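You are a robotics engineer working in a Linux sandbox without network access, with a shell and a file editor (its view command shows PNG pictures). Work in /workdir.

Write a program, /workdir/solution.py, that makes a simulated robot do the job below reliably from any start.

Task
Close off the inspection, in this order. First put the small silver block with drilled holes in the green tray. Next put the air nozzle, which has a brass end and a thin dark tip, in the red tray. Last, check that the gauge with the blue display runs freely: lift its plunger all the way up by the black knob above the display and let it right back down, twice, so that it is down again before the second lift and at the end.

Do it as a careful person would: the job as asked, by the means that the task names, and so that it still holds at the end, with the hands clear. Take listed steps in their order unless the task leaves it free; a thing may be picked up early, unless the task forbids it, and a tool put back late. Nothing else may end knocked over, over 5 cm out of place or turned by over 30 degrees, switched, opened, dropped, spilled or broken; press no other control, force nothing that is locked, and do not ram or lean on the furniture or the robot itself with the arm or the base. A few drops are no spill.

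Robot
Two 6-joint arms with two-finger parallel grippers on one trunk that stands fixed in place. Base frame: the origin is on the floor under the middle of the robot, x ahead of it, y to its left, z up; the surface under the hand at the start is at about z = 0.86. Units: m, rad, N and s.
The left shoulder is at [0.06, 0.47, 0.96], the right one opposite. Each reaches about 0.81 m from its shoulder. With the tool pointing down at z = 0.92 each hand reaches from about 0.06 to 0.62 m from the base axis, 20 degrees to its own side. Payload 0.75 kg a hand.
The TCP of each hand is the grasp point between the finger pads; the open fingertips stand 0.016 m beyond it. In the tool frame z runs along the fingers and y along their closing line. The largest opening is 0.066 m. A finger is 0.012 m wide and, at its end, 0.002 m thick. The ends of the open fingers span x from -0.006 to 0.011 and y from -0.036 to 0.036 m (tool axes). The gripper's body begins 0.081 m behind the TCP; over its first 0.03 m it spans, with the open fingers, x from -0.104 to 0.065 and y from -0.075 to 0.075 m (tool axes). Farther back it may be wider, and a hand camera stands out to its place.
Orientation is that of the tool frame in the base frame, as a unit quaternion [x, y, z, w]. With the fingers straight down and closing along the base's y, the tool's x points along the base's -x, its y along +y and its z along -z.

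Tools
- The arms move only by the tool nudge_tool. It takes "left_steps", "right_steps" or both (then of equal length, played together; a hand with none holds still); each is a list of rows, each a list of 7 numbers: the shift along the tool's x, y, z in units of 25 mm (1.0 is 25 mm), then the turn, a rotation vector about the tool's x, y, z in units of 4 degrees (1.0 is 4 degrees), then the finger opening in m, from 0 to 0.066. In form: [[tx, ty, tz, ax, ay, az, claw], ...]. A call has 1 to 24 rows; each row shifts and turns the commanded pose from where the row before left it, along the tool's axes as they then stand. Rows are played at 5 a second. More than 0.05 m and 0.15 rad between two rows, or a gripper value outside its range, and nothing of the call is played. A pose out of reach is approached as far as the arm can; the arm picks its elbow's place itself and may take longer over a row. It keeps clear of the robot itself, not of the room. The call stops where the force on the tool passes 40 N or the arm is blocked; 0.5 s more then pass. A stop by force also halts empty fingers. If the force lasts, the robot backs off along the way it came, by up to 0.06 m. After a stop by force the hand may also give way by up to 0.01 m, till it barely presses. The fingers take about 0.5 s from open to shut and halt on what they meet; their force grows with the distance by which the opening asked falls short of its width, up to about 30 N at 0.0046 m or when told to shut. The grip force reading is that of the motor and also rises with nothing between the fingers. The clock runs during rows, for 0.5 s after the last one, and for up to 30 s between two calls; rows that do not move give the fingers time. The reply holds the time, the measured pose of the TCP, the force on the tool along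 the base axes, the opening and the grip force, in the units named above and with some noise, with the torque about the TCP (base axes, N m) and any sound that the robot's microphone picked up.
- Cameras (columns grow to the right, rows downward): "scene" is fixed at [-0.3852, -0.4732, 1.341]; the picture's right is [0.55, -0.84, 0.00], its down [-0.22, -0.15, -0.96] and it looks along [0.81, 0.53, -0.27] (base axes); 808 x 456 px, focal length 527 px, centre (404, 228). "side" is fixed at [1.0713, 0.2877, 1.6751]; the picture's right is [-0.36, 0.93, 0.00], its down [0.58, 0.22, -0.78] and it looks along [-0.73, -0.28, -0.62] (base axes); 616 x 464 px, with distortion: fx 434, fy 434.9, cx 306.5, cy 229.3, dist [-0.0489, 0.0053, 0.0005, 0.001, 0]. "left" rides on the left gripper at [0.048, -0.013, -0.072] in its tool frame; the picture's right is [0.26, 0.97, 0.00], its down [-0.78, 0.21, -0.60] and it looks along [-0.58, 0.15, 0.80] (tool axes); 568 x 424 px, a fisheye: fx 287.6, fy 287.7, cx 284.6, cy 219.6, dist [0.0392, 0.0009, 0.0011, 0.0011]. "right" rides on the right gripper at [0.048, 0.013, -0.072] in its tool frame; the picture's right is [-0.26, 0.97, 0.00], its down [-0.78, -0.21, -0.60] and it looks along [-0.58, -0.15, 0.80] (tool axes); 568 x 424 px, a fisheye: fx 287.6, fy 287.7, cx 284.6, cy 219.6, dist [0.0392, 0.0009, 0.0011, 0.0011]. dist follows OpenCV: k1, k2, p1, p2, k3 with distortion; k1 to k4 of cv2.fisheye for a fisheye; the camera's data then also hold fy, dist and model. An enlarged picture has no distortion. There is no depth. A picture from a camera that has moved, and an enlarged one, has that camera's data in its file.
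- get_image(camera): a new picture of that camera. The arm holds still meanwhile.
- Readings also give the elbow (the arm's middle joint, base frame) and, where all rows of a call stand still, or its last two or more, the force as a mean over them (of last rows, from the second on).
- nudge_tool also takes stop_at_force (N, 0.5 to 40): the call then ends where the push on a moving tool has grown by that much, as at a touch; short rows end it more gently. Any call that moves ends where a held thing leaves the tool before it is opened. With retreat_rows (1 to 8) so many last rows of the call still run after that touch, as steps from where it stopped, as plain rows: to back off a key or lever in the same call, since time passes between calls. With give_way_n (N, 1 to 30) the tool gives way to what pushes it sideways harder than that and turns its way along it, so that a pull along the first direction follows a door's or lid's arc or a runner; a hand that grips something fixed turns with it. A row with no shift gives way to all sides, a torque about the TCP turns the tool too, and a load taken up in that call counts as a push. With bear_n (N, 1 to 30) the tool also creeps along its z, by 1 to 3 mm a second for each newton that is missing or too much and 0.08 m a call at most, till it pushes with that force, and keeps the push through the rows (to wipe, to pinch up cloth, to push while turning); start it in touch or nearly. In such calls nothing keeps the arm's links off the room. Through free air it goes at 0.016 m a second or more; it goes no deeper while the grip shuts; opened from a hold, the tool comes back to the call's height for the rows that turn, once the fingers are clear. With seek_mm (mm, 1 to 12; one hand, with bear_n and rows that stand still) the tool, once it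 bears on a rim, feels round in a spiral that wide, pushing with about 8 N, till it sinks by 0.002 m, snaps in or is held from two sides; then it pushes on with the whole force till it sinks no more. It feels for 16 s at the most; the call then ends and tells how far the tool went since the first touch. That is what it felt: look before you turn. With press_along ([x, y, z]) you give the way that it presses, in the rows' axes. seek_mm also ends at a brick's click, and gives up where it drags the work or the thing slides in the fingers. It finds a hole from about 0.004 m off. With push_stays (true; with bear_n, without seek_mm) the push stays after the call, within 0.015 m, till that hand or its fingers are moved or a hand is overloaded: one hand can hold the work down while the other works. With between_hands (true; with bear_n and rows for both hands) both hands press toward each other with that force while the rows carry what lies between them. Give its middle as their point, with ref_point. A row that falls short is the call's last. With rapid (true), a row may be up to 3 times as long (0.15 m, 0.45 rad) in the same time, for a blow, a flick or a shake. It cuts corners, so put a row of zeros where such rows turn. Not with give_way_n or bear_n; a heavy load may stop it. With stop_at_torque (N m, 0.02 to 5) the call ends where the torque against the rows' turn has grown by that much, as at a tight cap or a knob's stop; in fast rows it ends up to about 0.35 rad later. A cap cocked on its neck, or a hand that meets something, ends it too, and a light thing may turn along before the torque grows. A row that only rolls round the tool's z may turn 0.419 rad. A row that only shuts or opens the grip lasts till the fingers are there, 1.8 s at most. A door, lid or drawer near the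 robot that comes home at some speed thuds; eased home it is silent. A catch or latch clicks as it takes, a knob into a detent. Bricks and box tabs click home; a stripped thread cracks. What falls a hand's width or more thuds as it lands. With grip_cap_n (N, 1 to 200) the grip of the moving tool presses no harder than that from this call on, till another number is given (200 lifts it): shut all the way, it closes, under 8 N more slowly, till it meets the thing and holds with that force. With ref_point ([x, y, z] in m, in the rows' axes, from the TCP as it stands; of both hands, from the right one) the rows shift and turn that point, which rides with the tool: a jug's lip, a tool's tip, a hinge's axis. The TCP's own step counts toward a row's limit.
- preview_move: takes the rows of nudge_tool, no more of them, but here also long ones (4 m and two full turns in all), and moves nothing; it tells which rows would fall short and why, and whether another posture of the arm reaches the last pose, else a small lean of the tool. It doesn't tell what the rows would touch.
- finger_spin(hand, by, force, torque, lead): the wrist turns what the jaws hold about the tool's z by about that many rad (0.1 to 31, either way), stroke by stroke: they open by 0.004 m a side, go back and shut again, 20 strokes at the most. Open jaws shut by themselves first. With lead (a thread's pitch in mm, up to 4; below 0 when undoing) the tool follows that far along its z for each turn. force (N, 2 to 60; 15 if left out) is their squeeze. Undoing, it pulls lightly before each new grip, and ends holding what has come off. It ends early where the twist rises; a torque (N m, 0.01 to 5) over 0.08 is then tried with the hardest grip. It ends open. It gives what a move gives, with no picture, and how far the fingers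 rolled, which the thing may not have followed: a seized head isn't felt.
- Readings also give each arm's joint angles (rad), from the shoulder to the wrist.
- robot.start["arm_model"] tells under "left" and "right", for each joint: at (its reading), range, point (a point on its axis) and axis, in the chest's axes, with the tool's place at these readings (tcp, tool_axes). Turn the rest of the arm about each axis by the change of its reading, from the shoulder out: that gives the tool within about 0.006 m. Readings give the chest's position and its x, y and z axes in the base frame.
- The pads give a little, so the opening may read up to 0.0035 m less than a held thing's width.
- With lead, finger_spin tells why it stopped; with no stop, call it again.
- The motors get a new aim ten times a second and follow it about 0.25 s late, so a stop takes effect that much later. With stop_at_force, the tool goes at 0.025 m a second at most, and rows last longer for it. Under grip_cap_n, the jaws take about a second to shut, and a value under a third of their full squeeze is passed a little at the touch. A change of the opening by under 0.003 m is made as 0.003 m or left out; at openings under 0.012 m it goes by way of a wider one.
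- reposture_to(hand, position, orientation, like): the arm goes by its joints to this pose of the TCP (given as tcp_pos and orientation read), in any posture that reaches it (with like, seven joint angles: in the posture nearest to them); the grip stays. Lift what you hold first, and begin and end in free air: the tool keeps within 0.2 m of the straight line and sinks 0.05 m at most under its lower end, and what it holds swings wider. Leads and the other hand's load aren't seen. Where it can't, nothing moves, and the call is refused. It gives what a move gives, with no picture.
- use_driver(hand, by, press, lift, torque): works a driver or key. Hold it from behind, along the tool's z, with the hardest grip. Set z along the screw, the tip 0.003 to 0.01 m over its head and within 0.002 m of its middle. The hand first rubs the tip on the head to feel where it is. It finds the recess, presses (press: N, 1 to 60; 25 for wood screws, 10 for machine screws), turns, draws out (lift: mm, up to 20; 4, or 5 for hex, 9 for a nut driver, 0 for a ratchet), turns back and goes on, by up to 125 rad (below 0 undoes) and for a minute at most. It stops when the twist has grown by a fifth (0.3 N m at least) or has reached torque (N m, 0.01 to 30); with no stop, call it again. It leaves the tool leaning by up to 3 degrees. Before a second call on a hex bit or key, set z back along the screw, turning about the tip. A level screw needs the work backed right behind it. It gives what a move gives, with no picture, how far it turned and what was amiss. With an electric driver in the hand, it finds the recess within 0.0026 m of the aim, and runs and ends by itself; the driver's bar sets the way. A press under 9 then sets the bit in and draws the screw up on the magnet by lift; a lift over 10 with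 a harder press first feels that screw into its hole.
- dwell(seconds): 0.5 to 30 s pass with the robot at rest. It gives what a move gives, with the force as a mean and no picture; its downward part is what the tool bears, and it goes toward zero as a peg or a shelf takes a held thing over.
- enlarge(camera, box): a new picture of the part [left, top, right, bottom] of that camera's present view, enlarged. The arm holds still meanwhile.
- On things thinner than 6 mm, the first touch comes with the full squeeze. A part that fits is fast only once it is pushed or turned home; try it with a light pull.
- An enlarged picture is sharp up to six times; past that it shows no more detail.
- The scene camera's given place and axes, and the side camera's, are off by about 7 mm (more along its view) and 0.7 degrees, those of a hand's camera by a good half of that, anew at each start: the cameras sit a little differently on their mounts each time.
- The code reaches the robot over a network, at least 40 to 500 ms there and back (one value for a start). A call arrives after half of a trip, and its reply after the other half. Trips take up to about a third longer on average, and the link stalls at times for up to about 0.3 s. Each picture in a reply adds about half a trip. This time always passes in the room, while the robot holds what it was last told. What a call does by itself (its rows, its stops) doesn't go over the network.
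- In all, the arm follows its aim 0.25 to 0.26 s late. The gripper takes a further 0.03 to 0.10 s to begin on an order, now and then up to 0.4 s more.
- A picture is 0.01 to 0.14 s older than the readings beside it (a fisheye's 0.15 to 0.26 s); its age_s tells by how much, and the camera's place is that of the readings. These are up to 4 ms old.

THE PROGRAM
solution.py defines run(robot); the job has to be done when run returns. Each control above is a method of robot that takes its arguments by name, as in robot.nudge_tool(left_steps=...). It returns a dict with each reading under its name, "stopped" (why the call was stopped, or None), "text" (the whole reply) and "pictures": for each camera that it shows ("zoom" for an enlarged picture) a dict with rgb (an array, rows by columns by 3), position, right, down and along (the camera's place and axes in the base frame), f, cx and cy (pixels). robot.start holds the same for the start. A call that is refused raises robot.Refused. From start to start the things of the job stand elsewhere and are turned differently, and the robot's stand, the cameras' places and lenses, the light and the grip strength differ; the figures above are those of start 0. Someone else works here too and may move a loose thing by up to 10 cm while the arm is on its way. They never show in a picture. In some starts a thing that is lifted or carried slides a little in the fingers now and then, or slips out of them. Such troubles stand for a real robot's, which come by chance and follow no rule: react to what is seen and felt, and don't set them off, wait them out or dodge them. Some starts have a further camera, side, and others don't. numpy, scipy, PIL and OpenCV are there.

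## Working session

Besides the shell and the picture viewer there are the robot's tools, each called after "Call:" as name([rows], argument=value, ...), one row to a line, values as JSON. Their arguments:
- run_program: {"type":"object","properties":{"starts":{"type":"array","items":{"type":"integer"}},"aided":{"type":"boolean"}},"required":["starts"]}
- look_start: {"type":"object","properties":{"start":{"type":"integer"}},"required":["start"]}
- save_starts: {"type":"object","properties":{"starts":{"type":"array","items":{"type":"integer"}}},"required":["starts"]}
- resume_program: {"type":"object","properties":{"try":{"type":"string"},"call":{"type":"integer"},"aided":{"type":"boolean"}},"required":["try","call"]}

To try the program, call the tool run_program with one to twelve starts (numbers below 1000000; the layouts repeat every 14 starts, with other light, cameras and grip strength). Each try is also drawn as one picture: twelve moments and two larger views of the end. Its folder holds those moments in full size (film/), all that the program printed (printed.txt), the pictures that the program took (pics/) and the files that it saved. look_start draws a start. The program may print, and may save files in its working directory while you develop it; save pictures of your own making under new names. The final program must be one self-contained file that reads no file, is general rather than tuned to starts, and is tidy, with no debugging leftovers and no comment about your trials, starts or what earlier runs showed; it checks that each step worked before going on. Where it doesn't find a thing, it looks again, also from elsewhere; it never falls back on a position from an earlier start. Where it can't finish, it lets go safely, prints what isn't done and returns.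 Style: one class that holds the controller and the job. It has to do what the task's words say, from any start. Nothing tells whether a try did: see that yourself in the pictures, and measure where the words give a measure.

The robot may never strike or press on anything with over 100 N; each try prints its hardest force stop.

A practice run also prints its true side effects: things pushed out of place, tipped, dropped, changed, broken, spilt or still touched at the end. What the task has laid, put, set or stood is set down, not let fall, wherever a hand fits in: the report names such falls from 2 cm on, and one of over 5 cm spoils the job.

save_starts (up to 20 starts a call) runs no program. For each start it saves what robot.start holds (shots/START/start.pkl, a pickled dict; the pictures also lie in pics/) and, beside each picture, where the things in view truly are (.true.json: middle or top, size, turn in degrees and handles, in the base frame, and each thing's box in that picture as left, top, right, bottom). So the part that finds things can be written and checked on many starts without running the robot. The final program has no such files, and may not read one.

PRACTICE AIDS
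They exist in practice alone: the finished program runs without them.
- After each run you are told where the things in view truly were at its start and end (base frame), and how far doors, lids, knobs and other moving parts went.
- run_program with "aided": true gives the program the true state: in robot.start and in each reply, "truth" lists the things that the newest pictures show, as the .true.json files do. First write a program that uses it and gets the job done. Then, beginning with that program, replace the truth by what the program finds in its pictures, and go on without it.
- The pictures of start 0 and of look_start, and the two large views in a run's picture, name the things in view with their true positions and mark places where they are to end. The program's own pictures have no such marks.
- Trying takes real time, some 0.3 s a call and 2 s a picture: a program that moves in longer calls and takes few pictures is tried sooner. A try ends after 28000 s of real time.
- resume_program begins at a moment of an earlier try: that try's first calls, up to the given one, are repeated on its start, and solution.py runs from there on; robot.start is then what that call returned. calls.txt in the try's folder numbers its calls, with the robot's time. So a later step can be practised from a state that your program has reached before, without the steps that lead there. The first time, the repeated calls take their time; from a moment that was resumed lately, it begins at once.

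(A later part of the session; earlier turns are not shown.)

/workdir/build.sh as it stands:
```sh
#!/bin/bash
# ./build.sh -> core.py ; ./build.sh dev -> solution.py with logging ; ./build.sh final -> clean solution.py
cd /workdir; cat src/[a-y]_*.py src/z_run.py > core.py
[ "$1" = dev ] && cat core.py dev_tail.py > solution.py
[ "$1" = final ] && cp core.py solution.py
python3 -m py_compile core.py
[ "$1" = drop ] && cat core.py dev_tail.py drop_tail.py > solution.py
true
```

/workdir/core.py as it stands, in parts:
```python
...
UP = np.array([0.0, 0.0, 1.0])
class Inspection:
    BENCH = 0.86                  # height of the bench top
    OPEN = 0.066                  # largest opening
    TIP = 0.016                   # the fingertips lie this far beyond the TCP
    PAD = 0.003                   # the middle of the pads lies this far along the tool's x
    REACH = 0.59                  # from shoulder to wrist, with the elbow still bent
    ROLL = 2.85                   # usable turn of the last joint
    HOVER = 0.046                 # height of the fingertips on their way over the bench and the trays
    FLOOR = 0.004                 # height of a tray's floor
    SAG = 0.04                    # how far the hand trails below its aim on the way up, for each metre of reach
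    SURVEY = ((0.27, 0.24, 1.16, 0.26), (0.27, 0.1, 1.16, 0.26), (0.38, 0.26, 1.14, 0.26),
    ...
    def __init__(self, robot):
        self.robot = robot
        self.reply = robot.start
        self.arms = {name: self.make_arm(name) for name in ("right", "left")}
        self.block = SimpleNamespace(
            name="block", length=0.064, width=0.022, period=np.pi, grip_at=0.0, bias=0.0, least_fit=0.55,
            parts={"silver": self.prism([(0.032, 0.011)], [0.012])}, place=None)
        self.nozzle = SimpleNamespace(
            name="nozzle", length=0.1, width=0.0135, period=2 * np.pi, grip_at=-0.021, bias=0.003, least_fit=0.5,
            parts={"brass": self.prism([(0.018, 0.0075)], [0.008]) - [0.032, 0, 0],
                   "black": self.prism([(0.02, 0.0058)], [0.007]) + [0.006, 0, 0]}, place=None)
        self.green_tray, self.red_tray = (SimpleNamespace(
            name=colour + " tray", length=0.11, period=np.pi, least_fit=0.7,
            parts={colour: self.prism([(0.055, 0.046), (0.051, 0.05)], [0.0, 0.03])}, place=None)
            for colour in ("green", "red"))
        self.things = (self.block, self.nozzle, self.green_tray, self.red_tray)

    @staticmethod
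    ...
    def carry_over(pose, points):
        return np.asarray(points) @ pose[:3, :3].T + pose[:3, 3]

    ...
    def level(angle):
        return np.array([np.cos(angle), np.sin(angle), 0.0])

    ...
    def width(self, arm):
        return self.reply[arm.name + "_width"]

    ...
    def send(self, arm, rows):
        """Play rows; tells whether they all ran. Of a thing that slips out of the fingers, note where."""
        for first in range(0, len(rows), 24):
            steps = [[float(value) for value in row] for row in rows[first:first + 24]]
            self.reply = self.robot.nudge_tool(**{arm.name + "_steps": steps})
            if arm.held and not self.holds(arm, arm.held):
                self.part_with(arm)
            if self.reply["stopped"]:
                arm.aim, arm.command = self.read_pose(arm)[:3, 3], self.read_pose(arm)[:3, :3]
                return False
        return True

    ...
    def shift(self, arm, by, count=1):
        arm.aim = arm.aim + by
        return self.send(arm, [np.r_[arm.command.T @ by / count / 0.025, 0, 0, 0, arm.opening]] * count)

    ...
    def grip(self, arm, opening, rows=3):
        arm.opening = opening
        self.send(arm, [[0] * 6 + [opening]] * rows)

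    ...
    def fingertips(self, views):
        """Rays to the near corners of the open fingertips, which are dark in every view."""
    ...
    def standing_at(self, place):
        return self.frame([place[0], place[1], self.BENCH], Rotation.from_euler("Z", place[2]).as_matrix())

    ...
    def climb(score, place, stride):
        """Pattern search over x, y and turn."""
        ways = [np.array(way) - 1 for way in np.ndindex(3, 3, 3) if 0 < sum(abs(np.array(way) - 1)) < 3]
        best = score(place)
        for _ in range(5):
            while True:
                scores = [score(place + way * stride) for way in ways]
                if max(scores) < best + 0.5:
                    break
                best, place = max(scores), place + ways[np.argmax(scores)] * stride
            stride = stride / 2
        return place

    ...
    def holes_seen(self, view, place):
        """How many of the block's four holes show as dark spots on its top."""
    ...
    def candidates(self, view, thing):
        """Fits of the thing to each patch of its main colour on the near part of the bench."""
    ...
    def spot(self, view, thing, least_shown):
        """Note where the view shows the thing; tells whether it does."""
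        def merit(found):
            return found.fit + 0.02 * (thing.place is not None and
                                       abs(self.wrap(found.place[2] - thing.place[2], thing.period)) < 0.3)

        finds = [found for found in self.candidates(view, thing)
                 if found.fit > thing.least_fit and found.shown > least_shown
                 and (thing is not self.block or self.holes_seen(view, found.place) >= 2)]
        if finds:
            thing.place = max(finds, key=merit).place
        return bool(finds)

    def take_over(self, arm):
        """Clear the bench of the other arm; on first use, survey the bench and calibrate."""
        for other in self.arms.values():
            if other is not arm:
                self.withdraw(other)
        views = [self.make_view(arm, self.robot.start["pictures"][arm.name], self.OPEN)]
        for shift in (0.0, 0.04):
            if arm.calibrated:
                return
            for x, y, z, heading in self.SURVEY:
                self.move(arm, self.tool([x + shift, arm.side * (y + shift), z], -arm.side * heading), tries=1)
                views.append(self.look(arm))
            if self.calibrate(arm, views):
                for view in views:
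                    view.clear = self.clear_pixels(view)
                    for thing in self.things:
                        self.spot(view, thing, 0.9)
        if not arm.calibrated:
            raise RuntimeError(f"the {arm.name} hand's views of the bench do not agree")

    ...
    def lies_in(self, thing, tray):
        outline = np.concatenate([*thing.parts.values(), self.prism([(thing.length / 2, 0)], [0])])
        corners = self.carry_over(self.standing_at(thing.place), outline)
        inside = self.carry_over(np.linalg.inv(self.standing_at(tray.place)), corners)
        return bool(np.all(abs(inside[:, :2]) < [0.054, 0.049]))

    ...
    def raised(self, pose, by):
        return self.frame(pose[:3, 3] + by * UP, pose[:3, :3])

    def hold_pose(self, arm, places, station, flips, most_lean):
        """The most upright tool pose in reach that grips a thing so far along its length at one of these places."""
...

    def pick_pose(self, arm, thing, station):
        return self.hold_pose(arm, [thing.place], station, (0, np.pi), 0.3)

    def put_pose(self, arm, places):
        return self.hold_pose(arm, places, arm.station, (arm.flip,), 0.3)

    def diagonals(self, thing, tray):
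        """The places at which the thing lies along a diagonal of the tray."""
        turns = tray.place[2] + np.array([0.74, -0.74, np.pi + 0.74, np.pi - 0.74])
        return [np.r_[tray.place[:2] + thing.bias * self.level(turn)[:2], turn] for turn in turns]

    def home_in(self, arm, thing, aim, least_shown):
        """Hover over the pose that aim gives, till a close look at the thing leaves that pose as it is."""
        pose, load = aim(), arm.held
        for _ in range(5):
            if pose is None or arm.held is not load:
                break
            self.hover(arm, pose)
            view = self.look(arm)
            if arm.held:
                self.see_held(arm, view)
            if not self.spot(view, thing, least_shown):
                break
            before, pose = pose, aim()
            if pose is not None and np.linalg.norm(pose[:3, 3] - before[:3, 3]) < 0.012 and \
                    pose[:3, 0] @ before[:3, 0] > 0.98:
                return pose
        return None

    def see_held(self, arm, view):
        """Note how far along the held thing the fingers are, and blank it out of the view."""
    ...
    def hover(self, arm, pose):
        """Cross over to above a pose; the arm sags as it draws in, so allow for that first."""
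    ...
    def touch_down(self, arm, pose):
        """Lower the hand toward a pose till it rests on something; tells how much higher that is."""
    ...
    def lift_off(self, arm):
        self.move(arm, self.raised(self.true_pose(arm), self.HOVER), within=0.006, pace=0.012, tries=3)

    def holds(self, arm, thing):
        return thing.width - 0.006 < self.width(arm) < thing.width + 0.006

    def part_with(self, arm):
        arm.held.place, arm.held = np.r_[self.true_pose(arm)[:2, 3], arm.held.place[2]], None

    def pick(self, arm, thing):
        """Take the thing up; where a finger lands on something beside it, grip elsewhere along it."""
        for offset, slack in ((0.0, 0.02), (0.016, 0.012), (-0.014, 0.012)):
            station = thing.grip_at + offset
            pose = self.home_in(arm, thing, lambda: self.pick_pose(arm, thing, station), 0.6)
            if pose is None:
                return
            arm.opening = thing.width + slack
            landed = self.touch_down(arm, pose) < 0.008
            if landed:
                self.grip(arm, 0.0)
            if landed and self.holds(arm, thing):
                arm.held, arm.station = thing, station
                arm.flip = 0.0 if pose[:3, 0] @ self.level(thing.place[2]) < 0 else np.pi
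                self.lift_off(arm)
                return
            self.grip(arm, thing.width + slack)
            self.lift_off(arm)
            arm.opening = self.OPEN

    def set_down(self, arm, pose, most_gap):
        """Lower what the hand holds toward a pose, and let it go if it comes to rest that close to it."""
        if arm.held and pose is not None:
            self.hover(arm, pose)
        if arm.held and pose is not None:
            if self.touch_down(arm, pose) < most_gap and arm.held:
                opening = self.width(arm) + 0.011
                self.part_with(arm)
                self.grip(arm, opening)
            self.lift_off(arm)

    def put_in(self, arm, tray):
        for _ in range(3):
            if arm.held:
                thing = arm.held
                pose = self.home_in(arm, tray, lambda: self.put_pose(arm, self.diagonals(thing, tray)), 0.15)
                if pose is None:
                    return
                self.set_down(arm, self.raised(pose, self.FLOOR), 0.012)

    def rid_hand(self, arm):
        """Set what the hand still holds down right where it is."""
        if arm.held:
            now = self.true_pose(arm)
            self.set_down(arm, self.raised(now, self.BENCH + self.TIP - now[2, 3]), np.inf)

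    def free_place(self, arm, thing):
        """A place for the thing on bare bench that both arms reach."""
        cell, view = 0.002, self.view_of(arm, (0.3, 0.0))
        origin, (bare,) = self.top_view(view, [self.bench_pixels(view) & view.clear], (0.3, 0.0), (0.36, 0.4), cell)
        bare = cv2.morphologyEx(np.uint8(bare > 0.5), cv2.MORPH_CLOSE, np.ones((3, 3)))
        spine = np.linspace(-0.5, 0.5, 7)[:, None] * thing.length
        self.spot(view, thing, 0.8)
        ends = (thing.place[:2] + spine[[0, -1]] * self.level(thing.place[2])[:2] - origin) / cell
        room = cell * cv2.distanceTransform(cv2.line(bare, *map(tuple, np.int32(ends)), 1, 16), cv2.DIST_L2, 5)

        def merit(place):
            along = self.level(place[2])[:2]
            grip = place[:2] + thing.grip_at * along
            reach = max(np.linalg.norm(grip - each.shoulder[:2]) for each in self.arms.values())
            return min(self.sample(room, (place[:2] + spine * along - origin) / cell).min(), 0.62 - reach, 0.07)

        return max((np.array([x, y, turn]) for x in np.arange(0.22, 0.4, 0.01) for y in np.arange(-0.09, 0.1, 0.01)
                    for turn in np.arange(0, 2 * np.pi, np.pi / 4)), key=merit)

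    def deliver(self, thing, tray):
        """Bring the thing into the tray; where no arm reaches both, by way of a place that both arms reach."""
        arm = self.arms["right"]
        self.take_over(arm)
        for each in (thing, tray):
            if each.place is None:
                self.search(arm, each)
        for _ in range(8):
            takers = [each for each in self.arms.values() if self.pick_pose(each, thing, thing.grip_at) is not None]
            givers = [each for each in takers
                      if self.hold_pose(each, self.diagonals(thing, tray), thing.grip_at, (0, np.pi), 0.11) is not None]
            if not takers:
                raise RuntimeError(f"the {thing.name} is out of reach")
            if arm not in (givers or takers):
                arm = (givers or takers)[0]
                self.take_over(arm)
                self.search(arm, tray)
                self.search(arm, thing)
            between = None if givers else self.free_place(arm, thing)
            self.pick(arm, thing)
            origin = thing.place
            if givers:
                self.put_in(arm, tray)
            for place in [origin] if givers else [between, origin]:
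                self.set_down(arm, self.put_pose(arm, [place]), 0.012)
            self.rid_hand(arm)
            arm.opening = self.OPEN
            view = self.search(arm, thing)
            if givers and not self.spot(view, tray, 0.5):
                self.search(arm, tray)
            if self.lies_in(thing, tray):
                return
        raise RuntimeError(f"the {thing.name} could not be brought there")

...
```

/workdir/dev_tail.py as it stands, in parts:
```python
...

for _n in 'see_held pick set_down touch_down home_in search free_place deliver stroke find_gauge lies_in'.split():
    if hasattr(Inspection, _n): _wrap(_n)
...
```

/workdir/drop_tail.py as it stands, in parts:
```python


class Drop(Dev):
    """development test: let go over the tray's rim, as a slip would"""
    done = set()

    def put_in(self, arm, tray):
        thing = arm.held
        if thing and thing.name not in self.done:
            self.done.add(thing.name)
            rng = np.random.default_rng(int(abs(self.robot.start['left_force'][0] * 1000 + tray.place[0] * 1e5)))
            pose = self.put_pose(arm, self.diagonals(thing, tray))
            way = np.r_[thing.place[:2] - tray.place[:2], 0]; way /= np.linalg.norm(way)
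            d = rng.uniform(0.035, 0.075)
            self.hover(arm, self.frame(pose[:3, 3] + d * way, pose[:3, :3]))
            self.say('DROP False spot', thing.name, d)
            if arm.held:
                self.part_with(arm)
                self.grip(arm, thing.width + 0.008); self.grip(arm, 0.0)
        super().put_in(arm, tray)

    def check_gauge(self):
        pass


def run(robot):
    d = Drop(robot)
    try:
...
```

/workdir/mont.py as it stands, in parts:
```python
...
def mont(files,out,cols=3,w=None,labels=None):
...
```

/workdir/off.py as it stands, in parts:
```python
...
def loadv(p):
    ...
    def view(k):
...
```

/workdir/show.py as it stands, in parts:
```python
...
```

```bash
cd /workdir && for s in 116 117; do python3 show.py runs/010_start$s | sed -n '/DROP/,$p' | cut -c1-130 | head -22; done; python3 show.py runs/010_start124 | sed -n '/deliver nozzle/,$p' | grep -v -E "^[0-9.]+ [<>](search|set_down|pick)" | cut -c1-150 | head -70
```

```text
64.9 DROP False spot block 0.053
68.8 >set_down right
68.8 <set_down None
68.8 >search right block
72.8  spot 7 block True [0.317 -0.211 5.988] truth [0.314 -0.213 0.882] 3.09 31
72.8 <search
72.8  spot 7 green tray True [0.262 -0.284 2.076] truth [0.267 -0.28 0.875] 2.08 0
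72.8 <lies_in False
72.8 >pick right block
79.4  spot 8 block True [0.316 -0.219 6.276] truth [0.314 -0.213 0.882] 3.09 31
83.3  spot 9 block False [0.316 -0.219 6.276] truth [0.314 -0.213 0.882] 3.09 31
83.3 <home_in None
83.3 <pick None
83.3 >set_down right
83.3 <set_down None
83.3 >search right block
88.0  spot 10 block True [0.314 -0.212 6.044] truth [0.314 -0.213 0.882] 3.09 31
88.0 <search
88.0  spot 10 green tray True [0.263 -0.284 2.076] truth [0.267 -0.28 0.875] 2.08 0
88.0 <lies_in False
88.0 >pick right block
95.6  spot 11 block False [0.314 -0.212 6.044] truth [0.314 -0.213 0.882] 3.09 31
43.2 DROP False spot block 0.054
46.1 >set_down right
46.1 <set_down None
46.1 >search right block
48.8  spot 6 block False [0.304 -0.433 0.0] truth [0.323 -0.45 0.884] 2.16 25
50.8  spot 7 block False [0.304 -0.433 0.0] truth [0.323 -0.45 0.884] 2.16 25
53.5  spot 8 block True [0.320 -0.448 2.204] truth [0.323 -0.45 0.884] 2.16 25
53.5 <search
53.5  spot 8 green tray True [0.315 -0.484 0.902] truth [0.317 -0.487 0.875] 0.91 0
53.5 <lies_in False
53.5 >pick right block
58.0  spot 9 block False [0.320 -0.448 2.204] truth [0.323 -0.45 0.884] 2.16 25
58.0 <home_in None
58.0 <pick None
58.0 >set_down right
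58.0 <set_down None
58.0 >search right block
61.3  spot 10 block True [0.327 -0.447 2.036] truth [0.323 -0.45 0.884] 2.16 25
61.3 <search
61.3  spot 10 green tray True [0.315 -0.485 0.918] truth [0.317 -0.487 0.875] 0.91 0
61.3 <lies_in False
61.3 >pick right block
52.1 >deliver nozzle red tray
57.7  spot 7 nozzle True [0.379 -0.141 0.04] truth [0.381 -0.144 0.867] 0.05 3
57.7 <home_in [0.361 -0.141 0.876]
67.2 <touch_down 0.000
74.0 DROP False spot nozzle 0.061
80.0  spot 8 nozzle True [0.339 0.001 0.168] truth [0.334 -0.01 0.896] 0.16 19
80.0  spot 8 red tray True [0.304 0.053 1.002] truth [0.309 0.051 0.875] 1.01 0
80.0 <lies_in False
85.3  spot 9 nozzle True [0.348 -0.011 0.192] truth [0.334 -0.01 0.896] 0.16 19
89.3  spot 10 nozzle True [0.343 -0.007 0.182] truth [0.334 -0.01 0.896] 0.16 19
89.3 <home_in [0.326 -0.010 0.876]
100.3 <touch_down 0.004
110.7  spot 11 nozzle True [0.325 -0.013 0.11] truth [0.33 -0.016 0.867] 0.07 88
114.7  spot 12 nozzle True [0.326 -0.013 0.094] truth [0.33 -0.016 0.867] 0.07 88
114.7 <home_in [0.324 -0.013 0.876]
126.4 <touch_down 0.004
140.2 <see_held None -0.004 0.0 [0.304 0.053 0.922] {'name': 'brass air nozzle' 'centre': [0.311 0.051 0.908] 'size': [0.1 0.016 0.018] 'yaw': 15.0 't
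140.2  spot 13 red tray True [0.329 0.200 1.784] truth [0.333 0.114 0.923] 0.24 6
140.2 <home_in None
156.8 <touch_down 0.006
165.3  spot 14 nozzle True [0.328 -0.018 0.142] truth [0.331 -0.022 0.867] 0.09 91
165.3  spot 14 red tray True [0.354 0.038 0.088] truth [0.36 0.036 0.875] 0.07 0
165.3 <lies_in False
170.7  spot 15 nozzle True [0.328 -0.021 0.078] truth [0.331 -0.022 0.867] 0.09 91
170.7 <home_in [0.31 -0.022 0.876]
176.4 <touch_down 0.030
185.9  spot 16 nozzle True [0.326 -0.026 0.086] truth [0.331 -0.027 0.867] 0.09 91
185.9 <home_in [0.324 -0.026 0.876]
200.6 <touch_down 0.004
215.2 <see_held None -0.004 0.0 [0.353 0.038 0.923] {'name': 'brass air nozzle' 'centre': [0.362 0.036 0.909] 'size': [0.1 0.016 0.018] 'yaw': 48.0 't
215.2  spot 17 red tray True [0.297 0.163 2.36] truth [0.341 0.096 0.923] 0.8 7
215.2 <home_in None
231.0 <touch_down 0.005
238.8  spot 18 nozzle True [0.328 -0.026 0.15] truth [0.332 -0.03 0.867] 0.1 90
238.8  spot 18 red tray True [0.353 0.030 0.072] truth [0.359 0.029 0.875] 0.07 0
238.8 <lies_in False
244.1  spot 19 nozzle True [0.328 -0.028 0.11] truth [0.332 -0.03 0.867] 0.1 90
244.1 <home_in [0.311 -0.030 0.876]
248.8 <touch_down 0.03
257.7  spot 20 nozzle True [0.327 -0.029 0.086] truth [0.332 -0.031 0.867] 0.1 91
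257.7 <home_in [0.325 -0.030 0.876]
268.2 <touch_down 0.004
282.6 <see_held None -0.004 0.0 [0.353 0.030 0.922] {'name': 'brass air nozzle' 'centre': [0.361 0.028 0.908] 'size': [0.1 0.016 0.018] 'yaw': 47.0 't
282.6  spot 21 red tray True [0.298 0.152 2.336] truth [0.342 0.088 0.921] 0.79 5
282.6 <home_in None
299.2 <touch_down 0.005
307.3  spot 22 nozzle True [0.329 -0.030 0.142] truth [0.333 -0.034 0.867] 0.1 90
307.3  spot 22 red tray True [0.354 0.027 0.088] truth [0.359 0.025 0.875] 0.07 0
307.3 <lies_in False
312.6  spot 23 nozzle True [0.329 -0.032 0.102] truth [0.333 -0.034 0.867] 0.1 90
312.6 <home_in [0.311 -0.034 0.876]
317.2 <touch_down 0.030
326.1  spot 24 nozzle True [0.328 -0.035 0.086] truth [0.333 -0.037 0.867] 0.09 92
326.1 <home_in [0.326 -0.036 0.876]
338.4 <touch_down 0.004
352.0 <see_held None -0.004 0.0 [0.355 0.025 0.929] {'name': 'brass air nozzle' 'centre': [0.362 0.023 0.915] 'size': [0.1 0.016 0.018] 'yaw': 48.0 't
352.0  spot 25 red tray True [0.294 0.154 2.36] truth [0.341 0.082 0.929] 0.8 6
352.0 <home_in None
369.6 <touch_down 0.005
377.8  spot 26 nozzle True [0.329 -0.040 0.15] truth [0.333 -0.045 0.867] 0.1 91
377.8  spot 26 red tray True [0.351 0.016 0.096] truth [0.357 0.014 0.875] 0.07 0
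377.8 <lies_in False
383.0  spot 27 nozzle True [0.330 -0.042 0.118] truth [0.333 -0.045 0.867] 0.1 91
383.0 <home_in [0.312 -0.045 0.876]
387.6 <touch_down 0.030
396.8  spot 28 nozzle True [0.328 -0.048 0.086] truth [0.333 -0.049 0.867] 0.1 91
396.8 <home_in [0.326 -0.048 0.876]
408.1 <touch_down 0.004
420.7 <see_held None -0.004 0.0 [0.352 0.014 0.928] {'name': 'brass air nozzle' 'centre': [0.358 0.009 0.914] 'size': [0.1 0.016 0.018] 'yaw': -36.0 '
420.7  spot 29 red tray True [0.461 0.088 0.884] truth [0.413 0.037 0.926] -0.66 3
```

```bash
cd /workdir && python3 show.py runs/010_start124 | sed -n '/DROP/,/deliver nozzle/p' | cut -c1-130 | head -12; python3 show.py runs/010_start115 | sed -n '/DROP/,$p' | grep -v -E "^[0-9.]+ [<>](search|set_down|pick)" | cut -c1-130 | head -24; cat > vw2.py <<'EOF'
from off import *
from mont import mont
# vw2.py cols w run:k,k ...
ims=[];lab=[]
for a in sys.argv[3:]:
    r,ks=a.split(':');I,view,st=loadv('runs/'+r)
    for k in ks.split(','): ims.append(view(int(k)).lens['rgb'][...,::-1].copy());lab.append(r[9:]+':'+k)
mont(ims,'v/a.png',int(sys.argv[1]),int(sys.argv[2]),lab)
EOF
python3 vw2.py 3 500 010_start116:7,8,9 010_start117:6,9 010_start124:8,10,12,13
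```

```text
46.3 DROP False spot block 0.050
49.3 >set_down right
49.3 <set_down None
49.3 >search right block
52.1  spot 6 block True [0.347 -0.339 0.768] truth [0.349 -0.342 0.87] -2.39 0
52.1 <search
52.1  spot 6 green tray True [0.328 -0.342 1.35] truth [0.331 -0.345 0.875] -1.8 0
52.1 <lies_in True
52.1 <deliver None
52.1 >deliver nozzle red tray
74.0 DROP False spot nozzle 0.061
77.0 >set_down right
66.5 DROP False spot block 0.035
72.4  spot 8 block True [0.388 -0.310 4.448] truth [0.388 -0.312 0.87] -1.83 0
72.4  spot 8 green tray True [0.399 -0.327 1.082] truth [0.401 -0.328 0.875] 1.08 0
72.4 <lies_in True
72.4 <deliver None
72.4 >deliver nozzle red tray
78.1  spot 9 nozzle True [0.415 -0.119 4.108] truth [0.417 -0.123 0.867] -2.16 3
78.1 <home_in [0.429 -0.099 0.876]
87.3 <touch_down -0.000
97.2 DROP False spot nozzle 0.039
105.6  spot 10 nozzle True [0.314 0.054 0.694] truth [0.311 0.046 0.883] 0.68 147
105.6  spot 10 red tray True [0.280 0.060 0.67] truth [0.282 0.059 0.875] -2.46 0
105.6 <lies_in False
110.5  spot 11 nozzle True [0.315 0.048 0.632] truth [0.311 0.046 0.883] 0.68 147
110.5 <home_in [0.300 0.038 0.876]
113.8 <touch_down 0.031
123.7  spot 12 nozzle True [0.302 0.043 0.704] truth [0.312 0.045 0.883] 0.68 147
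126.9  spot 13 nozzle True [0.302 0.041 0.704] truth [0.312 0.045 0.883] 0.68 147
126.9 <home_in [0.295 0.036 0.876]
139.0 <touch_down 0.005
147.8 <see_held None -0.005 3.141 [0.275 0.062 0.927] {'name': 'brass air nozzle' 'centre': [0.293 0.06 0.926] 'size': [0.1 0.016 
147.8  spot 14 red tray True [0.286 0.047 0.694] truth [0.289 0.047 0.875] -2.44 0
152.1 <see_held None -0.005 3.141 [0.281 0.047 0.917] {'name': 'brass air nozzle' 'centre': [0.298 0.045 0.917] 'size': [0.1 0.016
152.1  spot 15 red tray True [0.286 0.047 3.834] truth [0.289 0.047 0.875] -2.44 0
```

View /workdir/v/a.png

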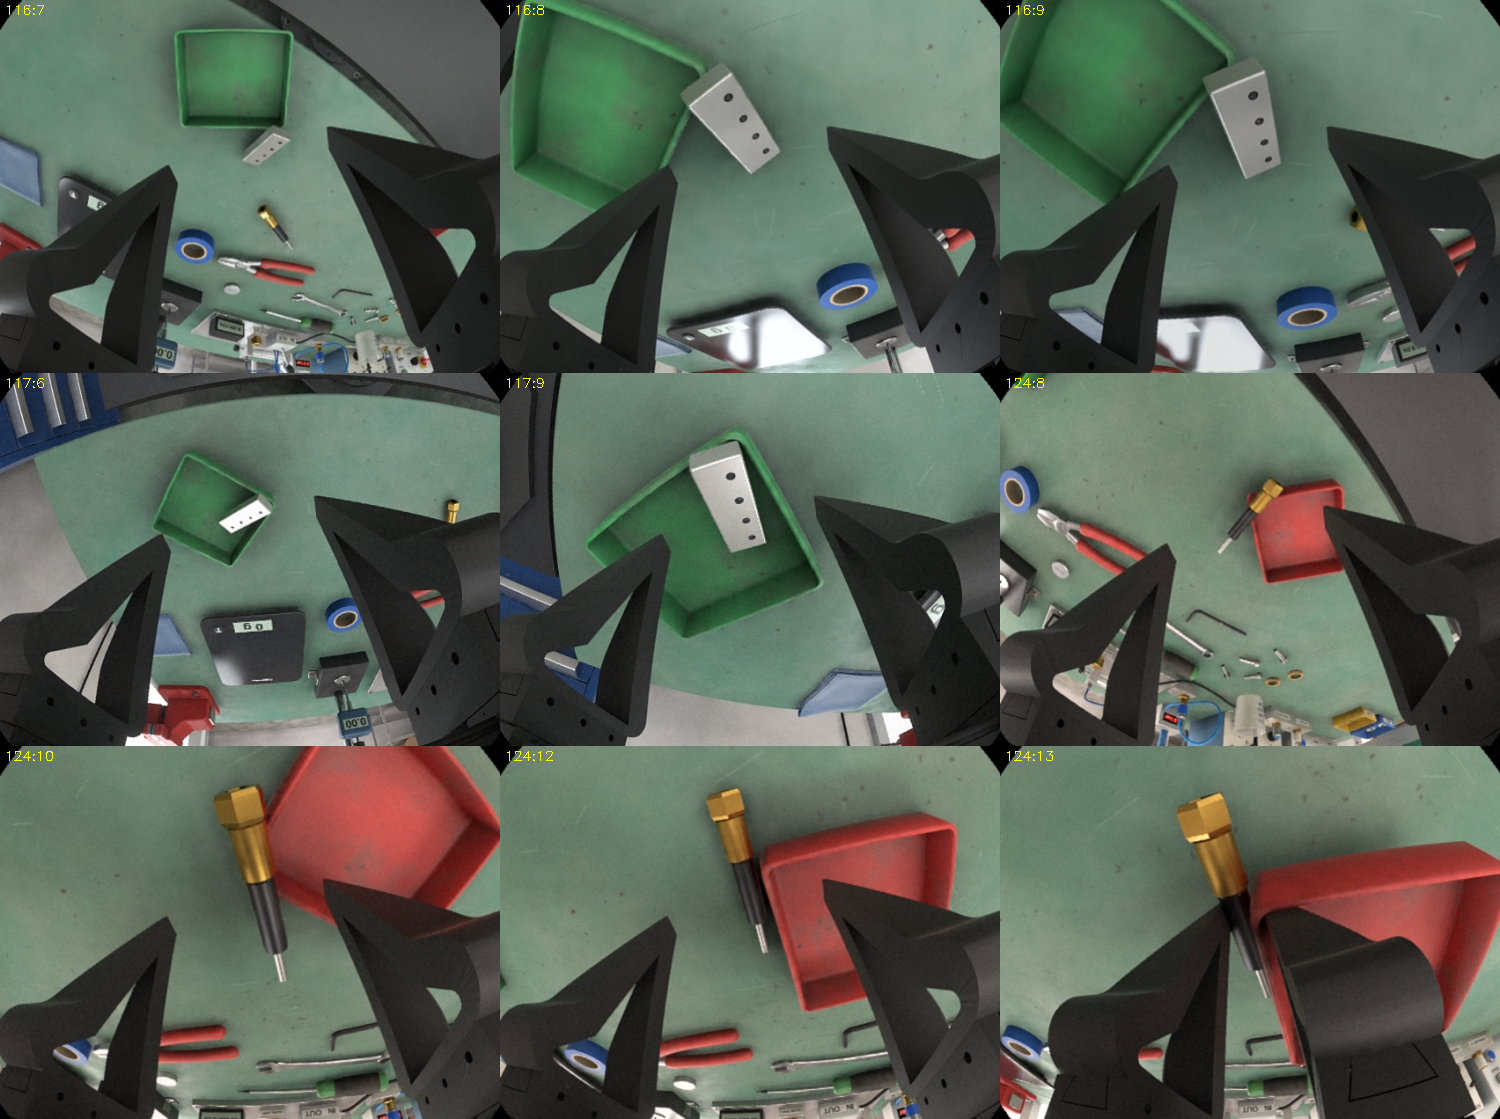

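```bash
cd /workdir
python3 - <<'EOF'
def sub(p,a,b):
    s=open(p).read(); assert a in s,(p,a); open(p,'w').write(s.replace(a,b))
sub('src/a_head.py','''grip_at=0.0, bias=0.0, least_fit=0.55,
''','''grip_at=0.0, bias=0.0, least_fit=0.55,
            slipped=False,
''')
sub('src/a_head.py','''bias=0.003, least_fit=0.5,
''','''bias=0.003, least_fit=0.5,
            slipped=False,
''')
sub('src/a_head.py','''period=np.pi, least_fit=0.7,
''','''period=np.pi, least_fit=0.7, slipped=False,
''')
sub('src/a_head.py','''        self.things = (self.block, self.nozzle, self.green_tray, self.red_tray)
''','''        self.trays = (self.green_tray, self.red_tray)
''')
sub('src/a_head.py','''    OPEN = 0.066 ''','''    NEAR = 0.22                   # things nearer than this would be at the bench's edge
    OPEN = 0.066 ''')
sub('src/h_search.py','for thing in self.things:','for thing in (self.block, self.nozzle, *self.trays):')
sub('src/h_search.py','''        finds = [found for found in self.candidates(view, thing)
                 if found.fit > thing.least_fit and found.shown > least_shown
                 and (thing is not self.block or self.holes_seen(view, found.place) >= 2)]
''','''        def passes(found):
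            if thing.slipped and np.linalg.norm(found.place[:2] - thing.place[:2]) < 0.07:
                return found.fit > 0.8 * thing.least_fit     # it may lean on a rim or lie on its side
            return found.fit > thing.least_fit and (thing is not self.block or self.holes_seen(view, found.place) >= 2)

        finds = [found for found in self.candidates(view, thing) if found.shown > least_shown and passes(found)]
''')
sub('src/c_move.py','''                self.part_with(arm)
''','''                arm.held.slipped = True
                self.part_with(arm)
''')
s=open('src/i_pick.py').read()
s=s.replace('''    def pick_pose(self, arm, thing, station):
        return self.hold_pose(arm, [thing.place], station, (0, np.pi), 0.3)
''','''    def wall_gap(self, points):
        """How far points on the bench are from the nearest wall of a tray."""
        gaps = [np.full(np.shape(points)[:-1], 0.1)]
        for tray in self.trays:
            if tray.place is not None:
                beyond = abs(self.carry_over(np.linalg.inv(self.standing_at(tray.place)), points)[..., :2]) - self.WALLS
                gaps.append(abs(np.linalg.norm(np.maximum(beyond, 0), axis=-1) + np.minimum(beyond.max(axis=-1), 0)))
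        return np.min(gaps, axis=0)

    def best_grip(self, thing, tried=()):
        """How far along the thing to grip it, and how much room the trays leave a finger there."""
        across = np.arange(-0.02, 0.0205, 0.001) * (1 + thing.width / 0.04)

        def room(station):
            points = np.stack(np.broadcast_arrays(station + np.array([[-0.008], [0.0], [0.008]]), across, 0.0), axis=-1)
            walled = (self.wall_gap(self.carry_over(self.standing_at(thing.place), points)) < 0.002).any(axis=0)
            return abs(across[walled]).min(initial=across[-1]) - thing.width / 2

        def merit(station):
            spent = any(abs(station - other) < 0.01 for other in tried)
            return min(room(station), 0.016) - 0.2 * abs(station - thing.grip_at) - 0.01 * spent

        station = max(thing.grip_at + np.arange(-0.021, 0.022, 0.007), key=merit)
        return station, room(station)

    def pick_pose(self, arm, thing, station):
        return self.hold_pose(arm, [thing.place], station, (0, np.pi), 0.3)
''')
s=s.replace('''                self.see_held(arm, view)
            if not self.spot''','''                self.see_held(arm, view)
            else:
                for tray in self.trays:
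                    self.spot(view, tray, 0.5)
            if not self.spot''')
s=s.replace("return thing.width - 0.006 < self.width(arm) < thing.width + 0.006","return 0.007 < self.width(arm) < thing.width + 0.006")
a=s.index('    def pick(self');b=s.index('    def set_down')
s=s[:a]+'''    def drag_clear(self, arm, thing, pose):
        """Draw the thing away from a tray's wall, under the shut fingertips."""
        ways = [0.03 * self.level(angle) for angle in np.arange(0, 2 * np.pi, 0.3)]
        middle = self.standing_at(thing.place)[:3, 3]
        way = max((way for way in ways if way[0] >= 0 or (middle + way)[0] > self.NEAR),
                  key=lambda way: self.wall_gap(middle + way) + self.wall_gap(middle + way / 2))
        self.grip(arm, 0.0)
        self.touch_down(arm, self.raised(pose, 0.012))
        self.shift(arm, -0.006 * UP)
        self.shift(arm, way, 8)
        self.lift_off(arm)

    def pick(self, arm, thing):
        """Take the thing up; where a finger lands on something beside it, grip elsewhere along it."""
        tried = []
        while not arm.held and len(tried) < 3:
            arm.opening = self.OPEN
            pose = self.home_in(arm, thing, lambda: self.pick_pose(arm, thing, self.best_grip(thing, tried)[0]), 0.6)
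            if pose is None:
                return
            station, room = self.best_grip(thing, tried)
            if room < 0.007:
                return self.drag_clear(arm, thing, pose)
            tried.append(station)
            opening = arm.opening = thing.width + np.clip(room, 0.01, 0.02)
            if self.touch_down(arm, pose) < 0.008:
                self.grip(arm, 0.0)
                if self.holds(arm, thing):
                    arm.held, arm.station = thing, station
                    arm.flip = 0.0 if pose[:3, 0] @ self.level(thing.place[2]) < 0 else np.pi
                    return self.lift_off(arm)
                self.grip(arm, opening)
            self.lift_off(arm)

'''+s[b:]
a=s.index('    def set_down');b=s.index('    def rid_hand')
s=s[:a]+'''    def set_down(self, arm, pose, most_gap):
        """Lower what the hand holds toward a pose, and let it go if it comes to rest that near; tells whether it did."""
        if arm.held and pose is not None:
            self.hover(arm, pose)
        if not arm.held or pose is None:
            return False
        rests = self.touch_down(arm, pose) < most_gap and arm.held is not None
        if rests:
            self.part_with(arm)
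            self.grip(arm, self.width(arm) + 0.011)
        self.lift_off(arm)
        return rests

    def put_in(self, arm, thing, tray):
        """Lay what the hand holds along a diagonal of the tray; tells whether it did."""
        for _ in range(3):
            pose = self.home_in(arm, tray, lambda: self.put_pose(arm, self.diagonals(thing, tray)), 0.15)
            if pose is None:
                break
            if self.set_down(arm, self.raised(pose, self.FLOOR), 0.012):
                return True
        return False

'''+s[b:]
s=s.replace('''        pose, load = aim(), arm.held
        for _ in range(5):
            if pose is None or arm.held is not load:
''','''        pose = aim()
        for _ in range(5):
            if pose is None or thing in self.trays and not arm.held:
''')
s=s.replace('''        for _ in range(8):
            takers''','''        for attempt in range(10):
            takers''')
s=s.replace('''            if givers:
                self.put_in(arm, tray)
''','''            laid = bool(givers) and self.put_in(arm, thing, tray)
''')
s=s.replace('''            if self.lies_in(thing, tray):
                return
''','''            if self.lies_in(thing, tray) and (laid or attempt > 3):
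                return
''')
s=s.replace("np.arange(0.22, 0.4, 0.01)","np.arange(self.NEAR, 0.4, 0.01)")
open('src/i_pick.py','w').write(s)
sub('src/a_head.py','''    SAG = ''','''    WALLS = (0.0535, 0.0485)      # from the middle of a tray to the middle of its walls
    SAG = ''')
sub('src/h_search.py','< [0.054, 0.049]','< self.WALLS')
sub('drop_tail.py','def put_in(self, arm, tray):\n        thing = arm.held\n        if thing and','def put_in(self, arm, thing, tray):\n        if arm.held and')
sub('drop_tail.py','super().put_in(arm, tray)','return super().put_in(arm, thing, tray)')
sub('drop_tail.py','                self.part_with(arm)','                thing.slipped = True\n                self.part_with(arm)')
sub('dev_tail.py',"'see_held pick ","'drag_clear see_held pick ")
EOF
./build.sh drop; grep -n "thing in self.trays" core.py
```

```text
630:            if pose is None or thing in self.trays and not arm.held:
```

```bash
cd /workdir && python3 - <<'EOF'
def sub(p,a,b):
    s=open(p).read(); assert a in s,(p,a); open(p,'w').write(s.replace(a,b))
p='src/i_pick.py'
sub(p,'''        pose = aim()
        for _ in range(5):
            if pose is None or thing in self.trays and not arm.held:
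''','''        pose, load = aim(), arm.held
        for _ in range(5):
            if pose is None or arm.held is not load:
''')
sub(p,'''        for _ in range(3):
            pose = self.home_in(arm, tray, lambda: self.put_pose(arm, self.diagonals(thing, tray)), 0.15)
''','''        for _ in range(3):
            pose = arm.held and self.home_in(arm, tray, lambda: self.put_pose(arm, self.diagonals(thing, tray)), 0.15)
''')
sub(p,"if room < 0.007:","if room < 0.011 or len(tried) == 2:")
sub(p,"while not arm.held and len(tried) < 3:","while True:")
sub(p,"thing.width + np.clip(room, 0.01, 0.02)","thing.width + room")
sub(p,"across = np.arange(-0.02, 0.0205, 0.001) * (1 + thing.width / 0.04)","across = np.linspace(-1, 1, 61) * (thing.width / 2 + 0.02)")
EOF
./build.sh drop; cat > t12.py <<'EOF'
from off import *
np.set_printoptions(precision=3)
for r,ks,nm in(('010_start116',(7,8,9,10,11),'block'),('010_start117',(6,7,8,9,10),'block'),('010_start124',(8,9,10,11,12,14,15),'nozzle'),('010_start115',(10,11,12),'nozzle')):
    I,view,st=loadv('runs/'+r);th=getattr(I,nm);th.slipped=True
    for k in ks:
        v=view(k);t=[t for t in v.truth if ('drilled' if nm=='block' else 'air noz') in t['name']][0]
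        if th.place is None: th.place=np.r_[t['centre'][:2],0]+[.02,.02,0]
        tr=[I.spot(v,x,.5) for x in I.trays]
        ok=I.spot(v,th,.6)
        print(r,k,ok,tr,th.place,np.r_[t['centre'][:2],np.radians(t['yaw'])],np.array(I.best_grip(th)))
EOF
python3 t12.py
```

```text
010_start116 7 True [True, False] [ 0.317 -0.212  5.989] [ 0.314 -0.213  3.089] [-0.    0.02]
010_start116 8 True [True, False] [ 0.312 -0.219 -0.005] [ 0.314 -0.213  3.089] [-0.    0.02]
010_start116 9 True [True, False] [ 0.313 -0.217 -0.08 ] [ 0.314 -0.213  3.089] [-0.    0.02]
010_start116 10 True [True, False] [ 0.314 -0.213 -0.216] [ 0.314 -0.213  3.089] [-0.    0.02]
010_start116 11 True [True, False] [ 0.313 -0.219 -0.005] [ 0.314 -0.213  3.089] [-0.    0.02]
010_start117 6 True [True, False] [ 0.328 -0.447  2.022] [ 0.323 -0.45   2.164] [-0.021  0.011]
010_start117 7 True [True, False] [ 0.328 -0.447  2.03 ] [ 0.323 -0.45   2.164] [-0.021  0.012]
010_start117 8 True [True, False] [ 0.32  -0.449  2.205] [ 0.323 -0.45   2.164] [-0.021  0.014]
010_start117 9 True [True, False] [ 0.32  -0.452  2.237] [ 0.323 -0.45   2.164] [-0.014  0.014]
010_start117 10 True [True, False] [ 0.327 -0.447  2.036] [ 0.323 -0.45   2.164] [-0.021  0.012]
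010_start124 8 True [False, True] [0.339 0.002 0.174] [ 0.334 -0.01   0.157] [-0.028 -0.004]
010_start124 9 True [False, True] [ 0.347 -0.012  0.19 ] [ 0.334 -0.01   0.157] [-0.     0.016]
010_start124 10 True [False, True] [ 0.344 -0.007  0.182] [ 0.334 -0.01   0.157] [-0.     0.008]
010_start124 11 True [False, True] [ 0.325 -0.014  0.11 ] [ 0.33  -0.016  0.07 ] [-0.028  0.02 ]
010_start124 12 True [False, True] [ 0.326 -0.014  0.094] [ 0.33  -0.016  0.07 ] [-0.028  0.02 ]
010_start124 14 True [False, True] [ 0.328 -0.019  0.134] [ 0.331 -0.022  0.087] [-0.035  0.02 ]
010_start124 15 True [False, False] [ 0.328 -0.021  0.086] [ 0.331 -0.022  0.087] [-0.035  0.02 ]
010_start115 10 True [False, True] [0.314 0.054 0.694] [0.311 0.046 0.681] [-0.021  0.013]
010_start115 11 True [False, True] [0.315 0.049 0.632] [0.311 0.046 0.681] [-0.021  0.009]
010_start115 12 True [False, True] [0.302 0.044 0.704] [0.312 0.045 0.681] [-0.021  0.013]
```

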